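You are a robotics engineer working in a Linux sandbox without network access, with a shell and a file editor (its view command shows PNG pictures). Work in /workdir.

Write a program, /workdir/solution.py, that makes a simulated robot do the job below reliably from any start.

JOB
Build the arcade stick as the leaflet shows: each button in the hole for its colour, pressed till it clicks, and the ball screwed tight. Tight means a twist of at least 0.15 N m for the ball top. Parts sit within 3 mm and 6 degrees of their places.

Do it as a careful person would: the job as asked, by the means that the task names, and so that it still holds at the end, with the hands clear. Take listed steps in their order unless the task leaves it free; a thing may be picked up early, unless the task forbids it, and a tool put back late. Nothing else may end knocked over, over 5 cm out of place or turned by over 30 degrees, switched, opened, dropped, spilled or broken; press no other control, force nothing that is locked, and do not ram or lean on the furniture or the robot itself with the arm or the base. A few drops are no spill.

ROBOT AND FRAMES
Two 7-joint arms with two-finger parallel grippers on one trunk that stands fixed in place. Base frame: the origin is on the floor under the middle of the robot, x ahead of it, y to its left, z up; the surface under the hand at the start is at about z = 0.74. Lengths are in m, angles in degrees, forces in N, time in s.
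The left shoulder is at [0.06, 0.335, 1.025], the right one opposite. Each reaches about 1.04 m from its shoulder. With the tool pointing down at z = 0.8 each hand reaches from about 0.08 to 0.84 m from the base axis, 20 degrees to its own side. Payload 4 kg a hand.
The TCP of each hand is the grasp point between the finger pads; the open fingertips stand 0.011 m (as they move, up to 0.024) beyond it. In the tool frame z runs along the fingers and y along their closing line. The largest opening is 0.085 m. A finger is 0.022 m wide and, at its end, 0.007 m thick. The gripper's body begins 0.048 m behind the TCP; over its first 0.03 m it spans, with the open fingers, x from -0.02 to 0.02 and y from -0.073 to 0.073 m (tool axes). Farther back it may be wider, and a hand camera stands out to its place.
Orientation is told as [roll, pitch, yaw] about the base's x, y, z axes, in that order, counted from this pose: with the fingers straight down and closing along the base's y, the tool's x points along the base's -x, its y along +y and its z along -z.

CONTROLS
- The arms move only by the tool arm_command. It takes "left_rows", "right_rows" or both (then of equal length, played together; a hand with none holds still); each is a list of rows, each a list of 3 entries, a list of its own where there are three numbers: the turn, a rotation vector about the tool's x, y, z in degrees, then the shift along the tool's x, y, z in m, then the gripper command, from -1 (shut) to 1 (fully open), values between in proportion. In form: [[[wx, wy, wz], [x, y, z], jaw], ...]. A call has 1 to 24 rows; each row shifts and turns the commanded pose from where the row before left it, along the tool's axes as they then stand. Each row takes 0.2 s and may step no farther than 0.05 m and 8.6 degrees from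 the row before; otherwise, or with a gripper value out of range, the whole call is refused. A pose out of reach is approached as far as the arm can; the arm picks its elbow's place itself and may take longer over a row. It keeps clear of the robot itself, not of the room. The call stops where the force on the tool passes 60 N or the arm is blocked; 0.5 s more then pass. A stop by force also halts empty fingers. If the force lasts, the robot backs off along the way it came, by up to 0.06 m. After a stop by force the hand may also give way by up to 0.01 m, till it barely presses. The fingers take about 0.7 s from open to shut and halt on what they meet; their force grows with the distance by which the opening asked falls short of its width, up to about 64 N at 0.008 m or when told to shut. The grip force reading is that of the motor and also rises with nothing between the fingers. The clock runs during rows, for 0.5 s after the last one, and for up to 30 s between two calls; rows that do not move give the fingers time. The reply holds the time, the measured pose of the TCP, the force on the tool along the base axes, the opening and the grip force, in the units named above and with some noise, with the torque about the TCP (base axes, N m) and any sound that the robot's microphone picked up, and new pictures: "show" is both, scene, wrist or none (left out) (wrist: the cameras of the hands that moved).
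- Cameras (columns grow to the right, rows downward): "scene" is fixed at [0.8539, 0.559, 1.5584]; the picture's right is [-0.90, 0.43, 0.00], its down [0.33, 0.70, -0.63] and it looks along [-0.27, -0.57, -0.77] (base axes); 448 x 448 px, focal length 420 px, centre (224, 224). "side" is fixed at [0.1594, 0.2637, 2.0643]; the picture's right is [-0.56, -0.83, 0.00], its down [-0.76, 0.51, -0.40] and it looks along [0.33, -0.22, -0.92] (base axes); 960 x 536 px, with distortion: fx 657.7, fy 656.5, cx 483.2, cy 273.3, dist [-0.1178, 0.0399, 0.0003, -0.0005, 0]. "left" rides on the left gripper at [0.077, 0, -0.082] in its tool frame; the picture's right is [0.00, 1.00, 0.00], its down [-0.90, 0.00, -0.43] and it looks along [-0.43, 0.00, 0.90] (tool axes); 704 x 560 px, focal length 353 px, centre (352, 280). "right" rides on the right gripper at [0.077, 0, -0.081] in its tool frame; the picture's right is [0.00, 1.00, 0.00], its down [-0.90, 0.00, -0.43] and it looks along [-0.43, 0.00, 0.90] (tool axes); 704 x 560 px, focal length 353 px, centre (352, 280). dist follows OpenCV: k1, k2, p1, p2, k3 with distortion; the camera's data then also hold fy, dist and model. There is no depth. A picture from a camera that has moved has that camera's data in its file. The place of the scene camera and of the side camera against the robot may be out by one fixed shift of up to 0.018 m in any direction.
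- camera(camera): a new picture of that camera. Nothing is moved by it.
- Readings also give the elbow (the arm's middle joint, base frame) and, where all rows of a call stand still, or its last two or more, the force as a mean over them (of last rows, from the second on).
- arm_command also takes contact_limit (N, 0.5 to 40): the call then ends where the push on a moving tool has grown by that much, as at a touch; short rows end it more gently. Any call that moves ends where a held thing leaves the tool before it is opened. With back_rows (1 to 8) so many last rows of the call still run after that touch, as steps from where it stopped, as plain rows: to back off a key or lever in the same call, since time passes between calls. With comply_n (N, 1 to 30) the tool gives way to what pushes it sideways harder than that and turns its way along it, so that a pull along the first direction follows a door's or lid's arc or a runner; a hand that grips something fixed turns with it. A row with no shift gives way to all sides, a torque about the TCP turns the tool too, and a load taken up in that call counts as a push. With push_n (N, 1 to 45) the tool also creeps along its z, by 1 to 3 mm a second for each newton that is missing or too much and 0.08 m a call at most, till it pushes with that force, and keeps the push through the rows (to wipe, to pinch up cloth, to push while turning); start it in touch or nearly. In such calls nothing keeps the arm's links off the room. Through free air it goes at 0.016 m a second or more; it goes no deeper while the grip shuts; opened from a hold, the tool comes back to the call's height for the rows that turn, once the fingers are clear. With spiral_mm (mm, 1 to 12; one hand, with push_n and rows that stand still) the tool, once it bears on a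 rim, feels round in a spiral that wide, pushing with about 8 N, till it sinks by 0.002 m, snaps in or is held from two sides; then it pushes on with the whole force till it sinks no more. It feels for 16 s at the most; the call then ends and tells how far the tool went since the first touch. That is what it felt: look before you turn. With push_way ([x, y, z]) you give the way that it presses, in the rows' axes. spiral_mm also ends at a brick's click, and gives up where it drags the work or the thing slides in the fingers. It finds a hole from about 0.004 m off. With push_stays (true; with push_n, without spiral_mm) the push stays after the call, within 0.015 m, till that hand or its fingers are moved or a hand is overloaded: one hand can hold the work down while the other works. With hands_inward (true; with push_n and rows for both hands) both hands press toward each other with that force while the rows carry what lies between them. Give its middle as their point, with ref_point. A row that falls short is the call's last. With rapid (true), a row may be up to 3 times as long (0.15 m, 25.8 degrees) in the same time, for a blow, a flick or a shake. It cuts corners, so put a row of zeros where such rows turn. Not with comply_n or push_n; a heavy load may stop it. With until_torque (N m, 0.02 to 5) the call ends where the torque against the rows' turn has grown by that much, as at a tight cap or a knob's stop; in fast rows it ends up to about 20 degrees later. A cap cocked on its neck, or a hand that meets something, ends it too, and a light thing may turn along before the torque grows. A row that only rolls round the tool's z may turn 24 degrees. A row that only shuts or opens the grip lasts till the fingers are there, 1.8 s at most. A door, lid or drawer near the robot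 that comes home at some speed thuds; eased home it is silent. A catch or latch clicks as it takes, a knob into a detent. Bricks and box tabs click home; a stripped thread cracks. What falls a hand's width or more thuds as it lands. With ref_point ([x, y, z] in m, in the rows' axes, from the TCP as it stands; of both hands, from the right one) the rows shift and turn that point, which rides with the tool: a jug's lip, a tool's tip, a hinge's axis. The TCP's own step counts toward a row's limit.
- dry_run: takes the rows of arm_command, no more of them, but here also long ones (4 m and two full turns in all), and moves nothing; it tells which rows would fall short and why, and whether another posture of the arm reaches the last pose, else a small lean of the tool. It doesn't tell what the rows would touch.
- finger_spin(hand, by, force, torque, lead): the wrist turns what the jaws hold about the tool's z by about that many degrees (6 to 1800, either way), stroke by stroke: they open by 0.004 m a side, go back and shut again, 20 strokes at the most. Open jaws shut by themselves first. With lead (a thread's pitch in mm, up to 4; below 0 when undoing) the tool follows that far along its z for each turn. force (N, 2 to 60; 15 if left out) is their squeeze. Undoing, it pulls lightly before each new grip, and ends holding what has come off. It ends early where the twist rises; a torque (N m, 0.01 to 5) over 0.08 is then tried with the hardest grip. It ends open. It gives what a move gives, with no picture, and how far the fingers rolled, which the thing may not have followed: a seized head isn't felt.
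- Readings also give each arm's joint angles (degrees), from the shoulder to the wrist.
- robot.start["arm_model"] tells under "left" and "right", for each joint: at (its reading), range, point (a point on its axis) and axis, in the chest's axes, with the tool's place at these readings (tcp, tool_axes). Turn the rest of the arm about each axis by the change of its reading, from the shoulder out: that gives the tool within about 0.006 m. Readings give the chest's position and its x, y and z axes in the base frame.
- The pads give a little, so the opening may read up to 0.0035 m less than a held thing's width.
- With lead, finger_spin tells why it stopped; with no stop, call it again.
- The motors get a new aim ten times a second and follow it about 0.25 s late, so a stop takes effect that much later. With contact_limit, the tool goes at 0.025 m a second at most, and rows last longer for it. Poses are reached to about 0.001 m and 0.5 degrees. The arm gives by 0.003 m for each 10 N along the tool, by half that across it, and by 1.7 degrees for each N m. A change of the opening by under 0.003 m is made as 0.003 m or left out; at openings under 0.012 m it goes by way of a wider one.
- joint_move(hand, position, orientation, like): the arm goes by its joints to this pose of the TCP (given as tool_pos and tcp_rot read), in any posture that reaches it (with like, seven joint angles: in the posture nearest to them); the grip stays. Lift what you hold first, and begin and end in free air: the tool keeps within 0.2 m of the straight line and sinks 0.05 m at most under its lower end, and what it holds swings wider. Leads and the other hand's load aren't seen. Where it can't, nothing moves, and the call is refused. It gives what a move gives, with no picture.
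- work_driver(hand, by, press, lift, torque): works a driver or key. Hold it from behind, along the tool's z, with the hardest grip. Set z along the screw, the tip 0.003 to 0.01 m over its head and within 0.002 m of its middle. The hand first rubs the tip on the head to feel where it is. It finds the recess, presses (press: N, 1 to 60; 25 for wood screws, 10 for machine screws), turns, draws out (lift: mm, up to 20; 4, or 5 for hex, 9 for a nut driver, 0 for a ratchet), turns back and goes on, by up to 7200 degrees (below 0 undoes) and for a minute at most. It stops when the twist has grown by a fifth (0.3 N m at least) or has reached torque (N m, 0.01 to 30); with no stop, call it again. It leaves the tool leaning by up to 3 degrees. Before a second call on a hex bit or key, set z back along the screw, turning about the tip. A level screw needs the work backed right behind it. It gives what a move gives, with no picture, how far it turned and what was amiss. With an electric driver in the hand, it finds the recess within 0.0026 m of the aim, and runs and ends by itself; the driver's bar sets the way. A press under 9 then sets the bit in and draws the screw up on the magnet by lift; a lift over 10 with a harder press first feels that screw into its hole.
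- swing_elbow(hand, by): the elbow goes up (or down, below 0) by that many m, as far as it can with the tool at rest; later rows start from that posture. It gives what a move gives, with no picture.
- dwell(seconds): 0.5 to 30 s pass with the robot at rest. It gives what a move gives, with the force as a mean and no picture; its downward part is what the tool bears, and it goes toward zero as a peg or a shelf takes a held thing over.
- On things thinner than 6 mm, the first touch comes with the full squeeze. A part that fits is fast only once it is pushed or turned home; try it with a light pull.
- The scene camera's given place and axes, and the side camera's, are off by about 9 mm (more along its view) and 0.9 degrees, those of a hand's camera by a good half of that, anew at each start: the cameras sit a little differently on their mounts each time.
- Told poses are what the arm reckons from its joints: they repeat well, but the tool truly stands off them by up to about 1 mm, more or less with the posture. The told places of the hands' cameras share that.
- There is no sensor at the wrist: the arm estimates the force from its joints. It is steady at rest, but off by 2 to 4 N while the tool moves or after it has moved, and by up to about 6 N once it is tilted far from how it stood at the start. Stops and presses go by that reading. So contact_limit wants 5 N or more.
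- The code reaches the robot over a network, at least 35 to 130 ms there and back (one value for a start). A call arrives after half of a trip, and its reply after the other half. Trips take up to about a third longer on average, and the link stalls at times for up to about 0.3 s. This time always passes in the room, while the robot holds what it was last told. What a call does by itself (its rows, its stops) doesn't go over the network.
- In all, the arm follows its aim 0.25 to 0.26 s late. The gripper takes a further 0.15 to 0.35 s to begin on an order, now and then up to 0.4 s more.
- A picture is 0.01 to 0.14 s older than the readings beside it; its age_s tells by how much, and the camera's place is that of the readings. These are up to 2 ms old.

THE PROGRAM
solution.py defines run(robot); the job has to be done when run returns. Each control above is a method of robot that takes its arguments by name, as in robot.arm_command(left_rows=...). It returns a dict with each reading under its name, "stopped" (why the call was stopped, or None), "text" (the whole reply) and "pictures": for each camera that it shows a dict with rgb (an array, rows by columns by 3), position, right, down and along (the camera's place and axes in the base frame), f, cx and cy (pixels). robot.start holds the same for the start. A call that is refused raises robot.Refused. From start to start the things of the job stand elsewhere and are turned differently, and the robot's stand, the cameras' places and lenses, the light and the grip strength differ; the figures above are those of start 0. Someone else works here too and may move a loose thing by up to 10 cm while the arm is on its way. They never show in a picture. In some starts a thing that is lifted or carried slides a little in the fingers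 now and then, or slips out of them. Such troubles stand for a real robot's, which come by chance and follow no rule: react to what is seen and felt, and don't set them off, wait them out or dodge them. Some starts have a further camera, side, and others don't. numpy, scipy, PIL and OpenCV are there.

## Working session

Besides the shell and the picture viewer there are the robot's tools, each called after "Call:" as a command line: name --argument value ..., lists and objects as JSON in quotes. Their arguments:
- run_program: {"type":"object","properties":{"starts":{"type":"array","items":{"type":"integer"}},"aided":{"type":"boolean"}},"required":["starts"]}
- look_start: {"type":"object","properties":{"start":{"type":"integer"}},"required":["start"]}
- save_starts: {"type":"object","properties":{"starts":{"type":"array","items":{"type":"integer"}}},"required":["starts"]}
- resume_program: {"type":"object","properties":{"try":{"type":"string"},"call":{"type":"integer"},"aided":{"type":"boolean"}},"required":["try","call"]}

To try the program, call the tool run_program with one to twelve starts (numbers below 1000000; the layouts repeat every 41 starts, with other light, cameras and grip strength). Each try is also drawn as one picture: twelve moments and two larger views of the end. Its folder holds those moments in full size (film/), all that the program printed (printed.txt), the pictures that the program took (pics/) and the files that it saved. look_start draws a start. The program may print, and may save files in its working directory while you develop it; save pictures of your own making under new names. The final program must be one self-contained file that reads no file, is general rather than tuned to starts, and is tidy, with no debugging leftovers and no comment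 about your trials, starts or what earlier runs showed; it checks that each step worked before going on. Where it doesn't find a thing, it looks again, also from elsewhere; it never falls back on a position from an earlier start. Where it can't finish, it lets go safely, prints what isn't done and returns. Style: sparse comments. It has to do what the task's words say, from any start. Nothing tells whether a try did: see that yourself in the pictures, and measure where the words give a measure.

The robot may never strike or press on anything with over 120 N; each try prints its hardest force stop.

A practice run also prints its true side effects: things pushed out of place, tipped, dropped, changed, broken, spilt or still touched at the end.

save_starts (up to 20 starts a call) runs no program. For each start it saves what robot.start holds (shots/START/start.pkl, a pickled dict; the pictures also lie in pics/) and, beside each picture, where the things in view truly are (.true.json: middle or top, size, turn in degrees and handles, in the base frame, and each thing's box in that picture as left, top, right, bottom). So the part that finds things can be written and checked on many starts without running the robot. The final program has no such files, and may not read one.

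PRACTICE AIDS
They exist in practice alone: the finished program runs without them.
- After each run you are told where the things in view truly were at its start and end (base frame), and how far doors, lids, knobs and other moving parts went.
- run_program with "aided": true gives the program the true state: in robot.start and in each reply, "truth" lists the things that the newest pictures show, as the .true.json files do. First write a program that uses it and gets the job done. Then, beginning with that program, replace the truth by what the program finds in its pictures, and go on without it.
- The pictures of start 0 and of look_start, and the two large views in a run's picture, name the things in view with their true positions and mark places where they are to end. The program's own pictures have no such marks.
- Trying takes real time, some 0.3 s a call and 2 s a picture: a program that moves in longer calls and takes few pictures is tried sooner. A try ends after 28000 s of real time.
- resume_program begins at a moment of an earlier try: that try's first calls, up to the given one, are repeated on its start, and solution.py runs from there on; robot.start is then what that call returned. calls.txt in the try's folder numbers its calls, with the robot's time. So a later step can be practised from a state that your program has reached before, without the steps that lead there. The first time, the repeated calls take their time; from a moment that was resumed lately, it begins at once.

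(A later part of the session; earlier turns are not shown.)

Call:
run_program --starts '[63,64,65,66,68,71,72,73,74,79,108,62]'

```text
start 63: the program ran to its end; ended at 752 s after 616 calls; force stops 0; side effects: none; picture: runs/027_start63/film.png
truly, at the start (base frame, m): arcade stick middle [0.652, 0.121, 0.785], turned -8.0 degrees; shaft sleeve middle [0.67, 0.459, 0.757], turned 94.0 degrees; dust washer middle [0.674, 0.399, 0.757], turned 94.0 degrees; arcade button middle [0.665, -0.255, 0.758], turned 90.0 degrees; arcade button middle [0.6, -0.125, 0.758], turned 90.0 degrees; arcade button middle [0.736, -0.141, 0.758], turned 175.0 degrees; arcade button middle [0.725, -0.264, 0.758], turned -18.0 degrees; arcade button middle [0.6, -0.255, 0.758], turned 90.0 degrees; arcade button middle [0.601, -0.204, 0.758], turned -90.0 degrees; arcade button middle [0.665, -0.125, 0.758], turned 90.0 degrees; arcade button middle [0.748, -0.199, 0.758], turned -41.0 degrees; small arcade button middle [0.59, 0.456, 0.758], turned 94.0 degrees; small arcade button middle [0.691, 0.337, 0.758], turned 133.0 degrees; ball top middle [0.627, 0.317, 0.76], turned 58.0 degrees; bottom letter boxes door middle [0.597, -0.506, 1.07], turned to 0.0 degrees (shut 0.0, open 105.0); button tray middle [0.665, -0.19, 0.744], turned -90.0 degrees
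truly, at the end (base frame, m): arcade stick middle [0.653, 0.121, 0.785], turned -8.0 degrees; shaft sleeve middle [0.564, 0.121, 0.808], turned 51.0 degrees; dust washer middle [0.565, 0.121, 0.796], turned 71.0 degrees; arcade button middle [0.649, 0.125, 0.791], turned 119.0 degrees; arcade button middle [0.684, 0.135, 0.791], turned 106.0 degrees; arcade button middle [0.719, 0.129, 0.791], turned -167.0 degrees; arcade button middle [0.754, 0.118, 0.791], turned 7.0 degrees; arcade button middle [0.64, 0.087, 0.791], turned 111.0 degrees; arcade button middle [0.674, 0.096, 0.791], turned -72.0 degrees; arcade button middle [0.71, 0.091, 0.791], turned 103.0 degrees; arcade button middle [0.745, 0.08, 0.791], turned -18.0 degrees; small arcade button middle [0.546, 0.211, 0.791], turned 69.0 degrees; small arcade button middle [0.586, 0.205, 0.791], turned 120.0 degrees; ball top middle [0.564, 0.122, 0.842], turned 35.0 degrees; bottom letter boxes door middle [0.597, -0.506, 1.07], turned to 0.0 degrees (shut 0.0, open 105.0); network plug middle [0.616, -0.338, 0.746], turned 90.0 degrees
truly, parts that move: bottom letter boxes door turns from 0 (shut) to 105 (open) degrees: 0 at the start, 0 to 0 on the way, 0 at the end
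The red ball top: it is not between the fingers.
The red ball top: it is not between the fingers.
The red ball top: it is not between the fingers.
The red ball top: it is not between the fingers.
The red ball top: it is not between the fingers.
The red ball top: it is not between the fingers.
The red ball top: it is not between the fingers.
The red ball top: it is not between the fingers.
The red ball top: it is not between the fingers.
Not done: the red ball top.

start 64: the program ran to its end; ended at 737 s after 626 calls; force stops 0; side effects: none; picture: runs/027_start64/film.png
truly, at the start (base frame, m): arcade stick middle [0.651, 0.038, 0.785], turned 9.0 degrees; shaft sleeve middle [0.695, 0.355, 0.757], turned 90.0 degrees; dust washer middle [0.695, 0.295, 0.757], turned 90.0 degrees; arcade button middle [0.657, -0.356, 0.758], turned 16.0 degrees; arcade button middle [0.608, -0.203, 0.758], turned -33.0 degrees; arcade button middle [0.73, -0.225, 0.758], turned 90.0 degrees; arcade button middle [0.6, -0.29, 0.758], turned 90.0 degrees; arcade button middle [0.6, -0.355, 0.758], turned 90.0 degrees; arcade button middle [0.718, -0.344, 0.758], turned 156.0 degrees; arcade button middle [0.674, -0.242, 0.758], turned -172.0 degrees; arcade button middle [0.73, -0.29, 0.758], turned 90.0 degrees; small arcade button middle [0.615, 0.358, 0.758], turned 90.0 degrees; small arcade button middle [0.63, 0.292, 0.758], turned -75.0 degrees; ball top middle [0.727, 0.238, 0.76], turned 27.0 degrees; lever parts tray middle [0.655, 0.3, 0.75], turned -90.0 degrees; button tray middle [0.665, -0.29, 0.744], turned -90.0 degrees
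truly, at the end (base frame, m): arcade stick middle [0.651, 0.038, 0.785], turned 9.0 degrees; shaft sleeve middle [0.567, 0.012, 0.808], turned 54.0 degrees; dust washer middle [0.567, 0.012, 0.796], turned 60.0 degrees; arcade button middle [0.647, 0.042, 0.791], turned 50.0 degrees; arcade button middle [0.677, 0.061, 0.791], turned -14.0 degrees; arcade button middle [0.649, 0.002, 0.791], turned 107.0 degrees; arcade button middle [0.749, 0.066, 0.791], turned 126.0 degrees; arcade button middle [0.713, 0.067, 0.791], turned 125.0 degrees; arcade button middle [0.68, 0.022, 0.791], turned -161.0 degrees; arcade button middle [0.715, 0.027, 0.791], turned -156.0 degrees; arcade button middle [0.752, 0.027, 0.791], turned 113.0 degrees; small arcade button middle [0.523, 0.092, 0.791], turned 57.0 degrees; small arcade button middle [0.563, 0.099, 0.791], turned -96.0 degrees; ball top middle [0.567, 0.012, 0.842], turned 6.0 degrees; bottom letter boxes door middle [0.597, -0.606, 1.07], turned to 0.0 degrees (shut 0.0, open 105.0); network plug middle [0.616, -0.438, 0.746], turned 90.0 degrees
truly, parts that move: bottom letter boxes door turns from 0 (shut) to 105 (open) degrees: 0 at the start, 0 to 0 on the way, 0 at the end
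The red button in hole 4: it is no longer where it was.
The red ball top: it is not between the fingers.
The red ball top: it is not between the fingers.
The red ball top: it is not between the fingers.
The red ball top: it is not between the fingers.
The red ball top: it is not between the fingers.
The red ball top: it is not between the fingers.
The red ball top: it is not between the fingers.
The red ball top: it is not between the fingers.
The red ball top: it is not between the fingers.
Not done: the red ball top.

start 65: the program ran to its end; ended at 707 s after 623 calls; force stops 0; side effects: none; picture: runs/027_start65/film.png
truly, at the start (base frame, m): arcade stick middle [0.687, 0.015, 0.785], turned -87.0 degrees; shaft sleeve middle [0.72, 0.354, 0.757], turned 94.0 degrees; dust washer middle [0.724, 0.294, 0.757], turned 94.0 degrees; arcade button middle [0.665, -0.355, 0.758], turned 90.0 degrees; arcade button middle [0.656, -0.213, 0.758], turned 86.0 degrees; arcade button middle [0.731, -0.342, 0.758], turned 94.0 degrees; arcade button middle [0.598, -0.257, 0.758], turned 4.0 degrees; arcade button middle [0.6, -0.355, 0.758], turned 90.0 degrees; arcade button middle [0.665, -0.29, 0.758], turned 90.0 degrees; arcade button middle [0.726, -0.216, 0.758], turned 146.0 degrees; arcade button middle [0.744, -0.286, 0.758], turned -51.0 degrees; small arcade button middle [0.64, 0.351, 0.758], turned 94.0 degrees; small arcade button middle [0.727, 0.241, 0.758], turned -137.0 degrees; ball top middle [0.649, 0.301, 0.76], turned -24.0 degrees; button tray middle [0.665, -0.29, 0.744], turned -90.0 degrees; lever parts tray middle [0.684, 0.296, 0.75], turned -86.0 degrees
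truly, at the end (base frame, m): arcade stick middle [0.687, 0.015, 0.785], turned -86.0 degrees; shaft sleeve middle [0.669, 0.102, 0.808], turned 62.0 degrees; dust washer middle [0.669, 0.102, 0.796], turned 77.0 degrees; arcade button middle [0.67, -0.047, 0.791], turned 74.0 degrees; arcade button middle [0.706, -0.013, 0.791], turned 73.0 degrees; arcade button middle [0.651, 0.021, 0.791], turned 127.0 degrees; arcade button middle [0.667, -0.012, 0.791], turned -72.0 degrees; arcade button middle [0.709, -0.049, 0.791], turned 67.0 degrees; arcade button middle [0.705, -0.085, 0.791], turned 47.0 degrees; arcade button middle [0.69, 0.019, 0.791], turned 164.0 degrees; arcade button middle [0.666, -0.084, 0.791], turned -81.0 degrees; small arcade button middle [0.753, 0.137, 0.791], turned 57.0 degrees; small arcade button middle [0.756, 0.097, 0.791], turned -151.0 degrees; ball top middle [0.669, 0.102, 0.842], turned -39.0 degrees; bottom letter boxes door middle [0.597, -0.606, 1.07], turned to 0.0 degrees (shut 0.0, open 105.0); network plug middle [0.616, -0.438, 0.746], turned 90.0 degrees
truly, parts that move: bottom letter boxes door turns from 0 (shut) to 105 (open) degrees: 0 at the start, 0 to 0 on the way, 0 at the end
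The red ball top: it is not between the fingers.
The red ball top: it is not between the fingers.
The red ball top: it is not between the fingers.
The red ball top: it is not between the fingers.
The red ball top: it is not between the fingers.
The red ball top: it is not between the fingers.
The red ball top: it is not between the fingers.
The red ball top: it is not between the fingers.
The red ball top: it is not between the fingers.
Not done: the red ball top.

start 66: the program ran to its end; ended at 751 s after 631 calls; force stops 0; side effects: none; picture: runs/027_start66/film.png
truly, at the start (base frame, m): arcade stick middle [0.7, 0.106, 0.785], turned -98.0 degrees; shaft sleeve middle [0.695, 0.455, 0.757], turned 90.0 degrees; dust washer middle [0.695, 0.395, 0.757], turned 90.0 degrees; arcade button middle [0.651, -0.257, 0.758], turned -171.0 degrees; arcade button middle [0.635, -0.116, 0.758], turned 123.0 degrees; arcade button middle [0.74, -0.106, 0.758], turned -70.0 degrees; arcade button middle [0.748, -0.242, 0.758], turned 18.0 degrees; arcade button middle [0.6, -0.255, 0.758], turned 90.0 degrees; arcade button middle [0.665, -0.19, 0.758], turned 90.0 degrees; arcade button middle [0.6, -0.173, 0.758], turned 88.0 degrees; arcade button middle [0.73, -0.19, 0.758], turned 90.0 degrees; small arcade button middle [0.615, 0.458, 0.758], turned 90.0 degrees; small arcade button middle [0.615, 0.402, 0.758], turned 90.0 degrees; ball top middle [0.727, 0.316, 0.761], turned -40.0 degrees; bottom letter boxes door middle [0.597, -0.506, 1.07], turned to 0.0 degrees (shut 0.0, open 105.0); lever parts tray middle [0.655, 0.4, 0.75], turned -90.0 degrees
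truly, at the end (base frame, m): arcade stick middle [0.7, 0.106, 0.785], turned -98.0 degrees; shaft sleeve middle [0.701, 0.195, 0.808], turned 74.0 degrees; dust washer middle [0.701, 0.195, 0.796], turned 72.0 degrees; arcade button middle [0.705, 0.109, 0.791], turned -143.0 degrees; arcade button middle [0.66, 0.013, 0.791], turned 59.0 degrees; arcade button middle [0.667, 0.119, 0.791], turned -52.0 degrees; arcade button middle [0.698, 0.004, 0.791], turned 36.0 degrees; arcade button middle [0.709, 0.039, 0.791], turned 61.0 degrees; arcade button middle [0.676, 0.084, 0.791], turned 73.0 degrees; arcade button middle [0.671, 0.048, 0.791], turned 105.0 degrees; arcade button middle [0.714, 0.075, 0.791], turned 74.0 degrees; small arcade button middle [0.79, 0.213, 0.791], turned 72.0 degrees; small arcade button middle [0.784, 0.173, 0.791], turned -8.0 degrees; ball top middle [0.701, 0.195, 0.842], turned -55.0 degrees; bottom letter boxes door middle [0.597, -0.506, 1.07], turned to 0.0 degrees (shut 0.0, open 105.0); network plug middle [0.616, -0.338, 0.746], turned 90.0 degrees
truly, parts that move: bottom letter boxes door turns from 0 (shut) to 105 (open) degrees: 0 at the start, 0 to 0 on the way, 0 at the end
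The orange small button in hole 10: it is no longer where it was.
The blue button in hole 1: the right arm was stopped: stopped in row 6 (right hand): the arm was blocked (upper arm on something outside); the commanded pose is now the measured one.
The red ball top: it is not between the fingers.
The red ball top: it is not between the fingers.
The red ball top: it is not between the fingers.
The red ball top: it is not between the fingers.
The red ball top: it is not between the fingers.
The red ball top: it is not between the fingers.
The red ball top: it is not between the fingers.
The red ball top: the right arm fell short.
The red ball top: the right arm fell short.
Not done: the red ball top.

start 68: the program ran to its end; ended at 709 s after 611 calls; force stops 0; side effects: none; picture: runs/027_start68/film.png
truly, at the start (base frame, m): arcade stick middle [0.608, 0.11, 0.785], turned 178.0 degrees; shaft sleeve middle [0.645, 0.455, 0.757], turned 90.0 degrees; dust washer middle [0.645, 0.395, 0.757], turned 90.0 degrees; arcade button middle [0.692, -0.264, 0.758], turned 41.0 degrees; arcade button middle [0.561, -0.109, 0.758], turned 63.0 degrees; arcade button middle [0.68, -0.125, 0.758], turned 90.0 degrees; arcade button middle [0.55, -0.19, 0.758], turned 90.0 degrees; arcade button middle [0.55, -0.255, 0.758], turned 90.0 degrees; arcade button middle [0.629, -0.256, 0.758], turned -161.0 degrees; arcade button middle [0.633, -0.109, 0.758], turned -88.0 degrees; arcade button middle [0.68, -0.19, 0.758], turned 90.0 degrees; small arcade button middle [0.565, 0.458, 0.758], turned 90.0 degrees; small arcade button middle [0.565, 0.402, 0.758], turned 90.0 degrees; ball top middle [0.658, 0.321, 0.76], turned -50.0 degrees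; bottom letter boxes door middle [0.547, -0.506, 1.07], turned to 0.0 degrees (shut 0.0, open 105.0); button tray middle [0.615, -0.19, 0.744], turned -90.0 degrees
truly, at the end (base frame, m): arcade stick middle [0.608, 0.11, 0.785], turned 178.0 degrees; shaft sleeve middle [0.697, 0.119, 0.808], turned 65.0 degrees; dust washer middle [0.696, 0.118, 0.796], turned 67.0 degrees; arcade button middle [0.612, 0.106, 0.791], turned 74.0 degrees; arcade button middle [0.512, 0.139, 0.791], turned 55.0 degrees; arcade button middle [0.617, 0.144, 0.791], turned 115.0 degrees; arcade button middle [0.584, 0.131, 0.791], turned 91.0 degrees; arcade button middle [0.543, 0.093, 0.791], turned 123.0 degrees; arcade button middle [0.507, 0.1, 0.791], turned -127.0 degrees; arcade button middle [0.548, 0.132, 0.791], turned -96.0 degrees; arcade button middle [0.579, 0.092, 0.791], turned 117.0 degrees; small arcade button middle [0.724, 0.033, 0.791], turned 52.0 degrees; small arcade button middle [0.684, 0.034, 0.791], turned 37.0 degrees; ball top middle [0.697, 0.119, 0.842], turned -66.0 degrees; bottom letter boxes door middle [0.547, -0.506, 1.07], turned to 0.0 degrees (shut 0.0, open 105.0); network plug middle [0.566, -0.338, 0.746], turned 90.0 degrees
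truly, parts that move: bottom letter boxes door turns from 0 (shut) to 105 (open) degrees: 0 at the start, 0 to 0 on the way, 0 at the end
The red ball top: it is not between the fingers.
The red ball top: it is not between the fingers.
The red ball top: it is not between the fingers.
The red ball top: it is not between the fingers.
The red ball top: it is not between the fingers.
The red ball top: it is not between the fingers.
The red ball top: it is not between the fingers.
The red ball top: it is not between the fingers.
The red ball top: it is not between the fingers.
Not done: the red ball top.

start 71: the program ran to its end; ended at 733 s after 601 calls; force stops 0; side effects: none; picture: runs/027_start71/film.png
truly, at the start (base frame, m): arcade stick middle [0.61, 0.004, 0.785], turned -89.0 degrees; shaft sleeve middle [0.645, 0.355, 0.757], turned 90.0 degrees; dust washer middle [0.645, 0.295, 0.757], turned 90.0 degrees; arcade button middle [0.603, -0.302, 0.758], turned 93.0 degrees; arcade button middle [0.55, -0.225, 0.758], turned 90.0 degrees; arcade button middle [0.695, -0.218, 0.758], turned -127.0 degrees; arcade button middle [0.55, -0.29, 0.758], turned 90.0 degrees; arcade button middle [0.55, -0.355, 0.758], turned 90.0 degrees; arcade button middle [0.69, -0.285, 0.758], turned -143.0 degrees; arcade button middle [0.615, -0.225, 0.758], turned 90.0 degrees; arcade button middle [0.669, -0.348, 0.758], turned 49.0 degrees; small arcade button middle [0.565, 0.358, 0.758], turned 90.0 degrees; small arcade button middle [0.632, 0.235, 0.758], turned 160.0 degrees; ball top middle [0.563, 0.282, 0.76], turned -46.0 degrees; bottom letter boxes door middle [0.547, -0.606, 1.07], turned to 0.0 degrees (shut 0.0, open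 105.0); lever parts tray middle [0.605, 0.3, 0.75], turned -90.0 degrees
truly, at the end (base frame, m): arcade stick middle [0.61, 0.004, 0.785], turned -89.0 degrees; shaft sleeve middle [0.597, 0.092, 0.808], turned 59.0 degrees; dust washer middle [0.597, 0.092, 0.796], turned 67.0 degrees; arcade button middle [0.614, 0.008, 0.791], turned 120.0 degrees; arcade button middle [0.628, -0.025, 0.791], turned 66.0 degrees; arcade button middle [0.575, 0.012, 0.791], turned -104.0 degrees; arcade button middle [0.623, -0.097, 0.791], turned 42.0 degrees; arcade button middle [0.629, -0.061, 0.791], turned 58.0 degrees; arcade button middle [0.589, -0.021, 0.791], turned 138.0 degrees; arcade button middle [0.59, -0.057, 0.791], turned 57.0 degrees; arcade button middle [0.584, -0.093, 0.791], turned 15.0 degrees; small arcade button middle [0.683, 0.123, 0.791], turned 66.0 degrees; small arcade button middle [0.683, 0.083, 0.791], turned 151.0 degrees; ball top middle [0.597, 0.092, 0.842], turned -63.0 degrees; bottom letter boxes door middle [0.547, -0.606, 1.07], turned to 0.0 degrees (shut 0.0, open 105.0); network plug middle [0.566, -0.438, 0.746], turned 90.0 degrees
truly, parts that move: bottom letter boxes door turns from 0 (shut) to 105 (open) degrees: 0 at the start, 0 to 0 on the way, 0 at the end
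The red ball top: it is not between the fingers.
The red ball top: it is not between the fingers.
The red ball top: it is not between the fingers.
The red ball top: it is not between the fingers.
The red ball top: it is not between the fingers.
The red ball top: it is not between the fingers.
The red ball top: it is not between the fingers.
The red ball top: it is not between the fingers.
The red ball top: it is not between the fingers.
Not done: the red ball top.

start 72: the program ran to its end; ended at 712 s after 605 calls; force stops 0; side effects: none; picture: runs/027_start72/film.png
truly, at the start (base frame, m): arcade stick middle [0.593, -0.024, 0.785], turned 168.0 degrees; shaft sleeve middle [0.651, 0.35, 0.757], turned 84.0 degrees; dust washer middle [0.644, 0.291, 0.757], turned 84.0 degrees; arcade button middle [0.615, -0.355, 0.758], turned 90.0 degrees; arcade button middle [0.55, -0.225, 0.758], turned 90.0 degrees; arcade button middle [0.68, -0.225, 0.758], turned 90.0 degrees; arcade button middle [0.6, -0.296, 0.758], turned -16.0 degrees; arcade button middle [0.552, -0.366, 0.758], turned -15.0 degrees; arcade button middle [0.687, -0.375, 0.758], turned -12.0 degrees; arcade button middle [0.626, -0.233, 0.758], turned -38.0 degrees; arcade button middle [0.68, -0.29, 0.758], turned 90.0 degrees; small arcade button middle [0.572, 0.362, 0.758], turned 84.0 degrees; small arcade button middle [0.565, 0.307, 0.758], turned 84.0 degrees; ball top middle [0.624, 0.217, 0.76], turned -41.0 degrees; bottom letter boxes door middle [0.547, -0.606, 1.07], turned to 0.0 degrees (shut 0.0, open 105.0); button tray middle [0.615, -0.29, 0.744], turned -90.0 degrees
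truly, at the end (base frame, m): arcade stick middle [0.593, -0.024, 0.785], turned 168.0 degrees; shaft sleeve middle [0.682, -0.031, 0.808], turned 62.0 degrees; dust washer middle [0.682, -0.031, 0.796], turned 59.0 degrees; arcade button middle [0.538, 0.009, 0.791], turned 101.0 degrees; arcade button middle [0.561, -0.036, 0.791], turned 109.0 degrees; arcade button middle [0.609, 0.008, 0.791], turned 87.0 degrees; arcade button middle [0.492, -0.014, 0.791], turned 17.0 degrees; arcade button middle [0.526, -0.028, 0.791], turned 23.0 degrees; arcade button middle [0.573, 0.002, 0.791], turned -7.0 degrees; arcade button middle [0.596, -0.029, 0.791], turned -18.0 degrees; arcade button middle [0.504, 0.023, 0.791], turned 123.0 degrees; small arcade button middle [0.693, -0.122, 0.791], turned 46.0 degrees; small arcade button middle [0.654, -0.113, 0.791], turned 49.0 degrees; ball top middle [0.682, -0.032, 0.842], turned -56.0 degrees; bottom letter boxes door middle [0.547, -0.606, 1.07], turned to 0.0 degrees (shut 0.0, open 105.0); network plug middle [0.566, -0.438, 0.746], turned 90.0 degrees
truly, parts that move: bottom letter boxes door turns from 0 (shut) to 105 (open) degrees: 0 at the start, 0 to 0 on the way, 0 at the end
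The red ball top: it is not between the fingers.
The red ball top: it is not between the fingers.
The red ball top: it is not between the fingers.
The red ball top: it is not between the fingers.
The red ball top: it is not between the fingers.
The red ball top: it is not between the fingers.
The red ball top: it is not between the fingers.
The red ball top: it is not between the fingers.
The red ball top: it is not between the fingers.
Not done: the red ball top.

start 73: the program ran to its end; ended at 796 s after 663 calls; force stops 0; side effects: none; picture: runs/027_start73/film.png
truly, at the start (base frame, m): arcade stick middle [0.603, 0.009, 0.785], turned -146.0 degrees; shaft sleeve middle [0.645, 0.355, 0.757], turned 90.0 degrees; dust washer middle [0.645, 0.295, 0.757], turned 90.0 degrees; arcade button middle [0.637, -0.373, 0.758], turned 15.0 degrees; arcade button middle [0.55, -0.225, 0.758], turned 90.0 degrees; arcade button middle [0.661, -0.3, 0.758], turned -176.0 degrees; arcade button middle [0.55, -0.29, 0.758], turned 90.0 degrees; arcade button middle [0.572, -0.372, 0.758], turned 41.0 degrees; arcade button middle [0.67, -0.235, 0.758], turned 118.0 degrees; arcade button middle [0.615, -0.225, 0.758], turned 90.0 degrees; arcade button middle [0.691, -0.367, 0.758], turned -10.0 degrees; small arcade button middle [0.565, 0.358, 0.758], turned 90.0 degrees; small arcade button middle [0.67, 0.241, 0.758], turned -15.0 degrees; ball top middle [0.605, 0.215, 0.761], turned 2.0 degrees; bottom letter boxes door middle [0.547, -0.606, 1.07], turned to 0.0 degrees (shut 0.0, open 105.0); button tray middle [0.615, -0.29, 0.744], turned -90.0 degrees
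truly, at the end (base frame, m): arcade stick middle [0.603, 0.009, 0.785], turned -146.0 degrees; shaft sleeve middle [0.67, 0.068, 0.808], turned 89.0 degrees; dust washer middle [0.671, 0.067, 0.796], turned 70.0 degrees; arcade button middle [0.541, -0.007, 0.791], turned 28.0 degrees; arcade button middle [0.589, -0.022, 0.791], turned 109.0 degrees; arcade button middle [0.59, 0.043, 0.791], turned -178.0 degrees; arcade button middle [0.571, 0.013, 0.791], turned 119.0 degrees; arcade button middle [0.559, -0.042, 0.791], turned 77.0 degrees; arcade button middle [0.525, -0.057, 0.791], turned 141.0 degrees; arcade button middle [0.609, 0.008, 0.791], turned 111.0 degrees; arcade button middle [0.507, -0.022, 0.791], turned 1.0 degrees; small arcade button middle [0.742, 0.013, 0.791], turned -157.0 degrees; small arcade button middle [0.709, -0.009, 0.791], turned -36.0 degrees; ball top middle [0.67, 0.068, 0.842], turned -10.0 degrees; bottom letter boxes door middle [0.547, -0.606, 1.07], turned to 0.0 degrees (shut 0.0, open 105.0); network plug middle [0.566, -0.438, 0.746], turned 90.0 degrees
truly, parts that move: bottom letter boxes door turns from 0 (shut) to 105 (open) degrees: 0 at the start, 0 to 0 on the way, 0 at the end
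The white small button in hole 9: the left arm was stopped: stopped in row 8 (left hand): the held thing left the tool; the commanded pose is now the measured one.
The red ball top: it is not between the fingers.
The red ball top: it is not between the fingers.
The red ball top: it is not between the fingers.
The red ball top: it is not between the fingers.
The red ball top: it is not between the fingers.
The red ball top: it is not between the fingers.
The red ball top: it is not between the fingers.
The red ball top: it is not between the fingers.
The red ball top: it is not between the fingers.
Not done: the red ball top.

start 74: the program ran to its end; ended at 731 s after 624 calls; force stops 0; side effects: none; picture: runs/027_start74/film.png
truly, at the start (base frame, m): arcade stick middle [0.691, 0.05, 0.785], turned -97.0 degrees; shaft sleeve middle [0.705, 0.406, 0.757], turned 88.0 degrees; dust washer middle [0.703, 0.346, 0.757], turned 88.0 degrees; arcade button middle [0.665, -0.305, 0.758], turned 90.0 degrees; arcade button middle [0.6, -0.175, 0.758], turned 90.0 degrees; arcade button middle [0.739, -0.151, 0.758], turned 171.0 degrees; arcade button middle [0.738, -0.285, 0.758], turned -91.0 degrees; arcade button middle [0.6, -0.305, 0.758], turned 90.0 degrees; arcade button middle [0.644, -0.25, 0.758], turned -45.0 degrees; arcade button middle [0.662, -0.165, 0.758], turned 13.0 degrees; arcade button middle [0.73, -0.24, 0.758], turned 90.0 degrees; small arcade button middle [0.626, 0.413, 0.758], turned 88.0 degrees; small arcade button middle [0.703, 0.27, 0.758], turned -51.0 degrees; ball top middle [0.641, 0.294, 0.76], turned 88.0 degrees; button tray middle [0.665, -0.24, 0.744], turned -90.0 degrees; network plug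 middle [0.616, -0.388, 0.746], turned 90.0 degrees
truly, at the end (base frame, m): arcade stick middle [0.69, 0.05, 0.785], turned -97.0 degrees; shaft sleeve middle [0.689, 0.139, 0.808], turned 66.0 degrees; dust washer middle [0.689, 0.14, 0.796], turned 71.0 degrees; arcade button middle [0.662, -0.007, 0.791], turned 56.0 degrees; arcade button middle [0.704, 0.019, 0.791], turned 64.0 degrees; arcade button middle [0.656, 0.063, 0.791], turned -117.0 degrees; arcade button middle [0.666, 0.028, 0.791], turned -83.0 degrees; arcade button middle [0.7, -0.016, 0.791], turned 57.0 degrees; arcade button middle [0.689, -0.051, 0.791], turned -103.0 degrees; arcade button middle [0.694, 0.054, 0.791], turned 30.0 degrees; arcade button middle [0.651, -0.042, 0.791], turned 44.0 degrees; small arcade button middle [0.778, 0.158, 0.791], turned 53.0 degrees; small arcade button middle [0.773, 0.119, 0.791], turned -61.0 degrees; ball top middle [0.689, 0.139, 0.842], turned 78.0 degrees; bottom letter boxes door middle [0.597, -0.556, 1.07], turned to 0.0 degrees (shut 0.0, open 105.0); network plug middle [0.616, -0.432, 0.746], turned 90.0 degrees
truly, parts that move: bottom letter boxes door turns from 0 (shut) to 105 (open) degrees: 0 at the start, 0 to 0 on the way, 0 at the end
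The white small button in hole 9: it is no longer where it was.
The red ball top: it is not between the fingers.
The red ball top: it is not between the fingers.
The red ball top: it is not between the fingers.
The red ball top: it is not between the fingers.
The red ball top: it is not between the fingers.
The red ball top: it is not between the fingers.
The red ball top: it is not between the fingers.
The red ball top: it is not between the fingers.
The red ball top: it is not between the fingers.
Not done: the red ball top.

start 79: the program ran to its end; ended at 786 s after 632 calls; force stops 0; side effects: none; picture: runs/027_start79/film.png
truly, at the start (base frame, m): arcade stick middle [0.646, 0.097, 0.785], turned 6.0 degrees; shaft sleeve middle [0.695, 0.455, 0.757], turned 90.0 degrees; dust washer middle [0.695, 0.395, 0.757], turned 90.0 degrees; arcade button middle [0.681, -0.276, 0.758], turned 74.0 degrees; arcade button middle [0.6, -0.125, 0.758], turned 90.0 degrees; arcade button middle [0.752, -0.113, 0.758], turned -142.0 degrees; arcade button middle [0.6, -0.19, 0.758], turned 90.0 degrees; arcade button middle [0.61, -0.239, 0.758], turned -9.0 degrees; arcade button middle [0.665, -0.19, 0.758], turned 90.0 degrees; arcade button middle [0.665, -0.125, 0.758], turned 90.0 degrees; arcade button middle [0.742, -0.247, 0.758], turned 10.0 degrees; small arcade button middle [0.615, 0.458, 0.758], turned 90.0 degrees; small arcade button middle [0.626, 0.406, 0.758], turned 172.0 degrees; ball top middle [0.635, 0.34, 0.76], turned 90.0 degrees; bottom letter boxes door middle [0.597, -0.506, 1.07], turned to 0.0 degrees (shut 0.0, open 105.0); network plug middle [0.616, -0.338, 0.746], turned 90.0 degrees
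truly, at the end (base frame, m): arcade stick middle [0.646, 0.097, 0.785], turned 6.0 degrees; shaft sleeve middle [0.559, 0.075, 0.808], turned 56.0 degrees; dust washer middle [0.56, 0.075, 0.796], turned 61.0 degrees; arcade button middle [0.641, 0.1, 0.791], turned 105.0 degrees; arcade button middle [0.745, 0.08, 0.791], turned 100.0 degrees; arcade button middle [0.708, 0.122, 0.791], turned -126.0 degrees; arcade button middle [0.673, 0.079, 0.791], turned 101.0 degrees; arcade button middle [0.641, 0.061, 0.791], turned 6.0 degrees; arcade button middle [0.745, 0.12, 0.791], turned 111.0 degrees; arcade button middle [0.709, 0.082, 0.791], turned 95.0 degrees; arcade button middle [0.673, 0.118, 0.791], turned 41.0 degrees; small arcade button middle [0.52, 0.158, 0.791], turned 57.0 degrees; small arcade button middle [0.56, 0.162, 0.791], turned 154.0 degrees; ball top middle [0.559, 0.075, 0.842], turned 63.0 degrees; bottom letter boxes door middle [0.597, -0.506, 1.07], turned to 0.0 degrees (shut 0.0, open 105.0); network plug middle [0.616, -0.338, 0.746], turned 90.0 degrees
truly, parts that move: bottom letter boxes door turns from 0 (shut) to 105 (open) degrees: 0 at the start, 0 to 0 on the way, 0 at the end
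The green button in hole 5: it is no longer where it was.
The red ball top: it is not between the fingers.
The red ball top: it is not between the fingers.
The red ball top: it is not between the fingers.
The red ball top: it is not between the fingers.
The red ball top: it is not between the fingers.
The red ball top: it is not between the fingers.
The red ball top: it is not between the fingers.
The red ball top: it is not between the fingers.
The red ball top: it is not between the fingers.
Not done: the red ball top.

start 108: the program ran to its end; ended at 762 s after 634 calls; force stops 0; side effects: none; picture: runs/027_start108/film.png
truly, at the start (base frame, m): arcade stick middle [0.759, 0.005, 0.785], turned -80.0 degrees; shaft sleeve middle [0.745, 0.355, 0.757], turned 90.0 degrees; dust washer middle [0.745, 0.295, 0.757], turned 90.0 degrees; arcade button middle [0.745, -0.358, 0.758], turned -23.0 degrees; arcade button middle [0.65, -0.225, 0.758], turned 90.0 degrees; arcade button middle [0.801, -0.218, 0.758], turned -58.0 degrees; arcade button middle [0.65, -0.29, 0.758], turned 90.0 degrees; arcade button middle [0.65, -0.355, 0.758], turned 90.0 degrees; arcade button middle [0.715, -0.29, 0.758], turned 90.0 degrees; arcade button middle [0.715, -0.225, 0.758], turned 90.0 degrees; arcade button middle [0.78, -0.29, 0.758], turned 90.0 degrees; small arcade button middle [0.665, 0.358, 0.758], turned 90.0 degrees; small arcade button middle [0.714, 0.229, 0.758], turned 102.0 degrees; ball top middle [0.662, 0.243, 0.76], turned -88.0 degrees; lever parts tray middle [0.705, 0.3, 0.75], turned -90.0 degrees; button tray middle [0.715, -0.29, 0.744], turned -90.0 degrees
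truly, at the end (base frame, m): arcade stick middle [0.759, 0.005, 0.785], turned -80.0 degrees; shaft sleeve middle [0.733, 0.089, 0.808], turned 71.0 degrees; dust washer middle [0.733, 0.09, 0.796], turned 73.0 degrees; arcade button middle [0.762, 0.009, 0.791], turned 4.0 degrees; arcade button middle [0.748, -0.096, 0.791], turned 58.0 degrees; arcade button middle [0.723, 0.007, 0.791], turned -37.0 degrees; arcade button middle [0.788, -0.093, 0.791], turned 70.0 degrees; arcade button middle [0.788, -0.057, 0.791], turned 85.0 degrees; arcade button middle [0.742, -0.024, 0.791], turned 100.0 degrees; arcade button middle [0.748, -0.059, 0.791], turned 67.0 degrees; arcade button middle [0.782, -0.021, 0.791], turned 88.0 degrees; small arcade button middle [0.812, 0.133, 0.791], turned 71.0 degrees; small arcade button middle [0.819, 0.094, 0.791], turned 104.0 degrees; ball top middle [0.732, 0.089, 0.842], turned -101.0 degrees; bottom letter boxes door middle [0.647, -0.606, 1.07], turned to 0.0 degrees (shut 0.0, open 105.0); network plug middle [0.666, -0.438, 0.746], turned 90.0 degrees
truly, parts that move: bottom letter boxes door turns from 0 (shut) to 105 (open) degrees: 0 at the start, 0 to 0 on the way, 0 at the end
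The green button in hole 5: it is no longer where it was.
The red ball top: it is not between the fingers.
The red ball top: it is not between the fingers.
The red ball top: it is not between the fingers.
The red ball top: it is not between the fingers.
The red ball top: it is not between the fingers.
The red ball top: it is not between the fingers.
The red ball top: it is not between the fingers.
The red ball top: it is not between the fingers.
The red ball top: it is not between the fingers.
Not done: the red ball top.

start 62: the program ran to its end; ended at 842 s after 677 calls; force stops 0; side effects: none; picture: runs/027_start62/film.png
truly, at the start (base frame, m): arcade stick middle [0.564, 0.004, 0.785], turned 85.0 degrees; shaft sleeve middle [0.645, 0.355, 0.757], turned 90.0 degrees; dust washer middle [0.645, 0.295, 0.757], turned 90.0 degrees; arcade button middle [0.633, -0.349, 0.758], turned 90.0 degrees; arcade button middle [0.55, -0.225, 0.758], turned 90.0 degrees; arcade button middle [0.68, -0.225, 0.758], turned 90.0 degrees; arcade button middle [0.556, -0.284, 0.758], turned -164.0 degrees; arcade button middle [0.55, -0.355, 0.758], turned 90.0 degrees; arcade button middle [0.615, -0.29, 0.758], turned 90.0 degrees; arcade button middle [0.615, -0.225, 0.758], turned 90.0 degrees; arcade button middle [0.682, -0.355, 0.758], turned -104.0 degrees; small arcade button middle [0.565, 0.358, 0.758], turned 90.0 degrees; small arcade button middle [0.556, 0.313, 0.758], turned -160.0 degrees; ball top middle [0.651, 0.215, 0.761], turned 179.0 degrees; button tray middle [0.615, -0.29, 0.744], turned -90.0 degrees; lever parts tray middle [0.605, 0.3, 0.75], turned -90.0 degrees
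truly, at the end (base frame, m): arcade stick middle [0.564, 0.004, 0.785], turned 85.0 degrees; shaft sleeve middle [0.568, -0.085, 0.808], turned 46.0 degrees; dust washer middle [0.569, -0.086, 0.796], turned 52.0 degrees; arcade button middle [0.59, 0.062, 0.791], turned 66.0 degrees; arcade button middle [0.548, 0.034, 0.791], turned 163.0 degrees; arcade button middle [0.552, 0.07, 0.791], turned 37.0 degrees; arcade button middle [0.587, 0.027, 0.791], turned -163.0 degrees; arcade button middle [0.598, -0.007, 0.791], turned 130.0 degrees; arcade button middle [0.561, 0.105, 0.791], turned 36.0 degrees; arcade button middle [0.559, 0.0, 0.791], turned 113.0 degrees; arcade button middle [0.599, 0.098, 0.791], turned -138.0 degrees; small arcade button middle [0.48, -0.108, 0.791], turned 38.0 degrees; small arcade button middle [0.483, -0.068, 0.791], turned 163.0 degrees; ball top middle [0.568, -0.085, 0.842], turned 151.0 degrees; bottom letter boxes door middle [0.547, -0.606, 1.07], turned to 0.0 degrees (shut 0.0, open 105.0); network plug middle [0.566, -0.438, 0.746], turned 90.0 degrees
truly, parts that move: bottom letter boxes door turns from 0 (shut) to 105 (open) degrees: 0 at the start, 0 to 0 on the way, 0 at the end
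The yellow button in hole 2: the right arm was stopped: stopped in row 3 (right hand): the held thing left the tool; the commanded pose is now the measured one.
The red ball top: it is not between the fingers.
The red ball top: it is not between the fingers.
The red ball top: it is not between the fingers.
The red ball top: it is not between the fingers.
The red ball top: it is not between the fingers.
The red ball top: it is not between the fingers.
The red ball top: it is not between the fingers.
The red ball top: it is not between the fingers.
The red ball top: it is not between the fingers.
Not done: the red ball top.
```

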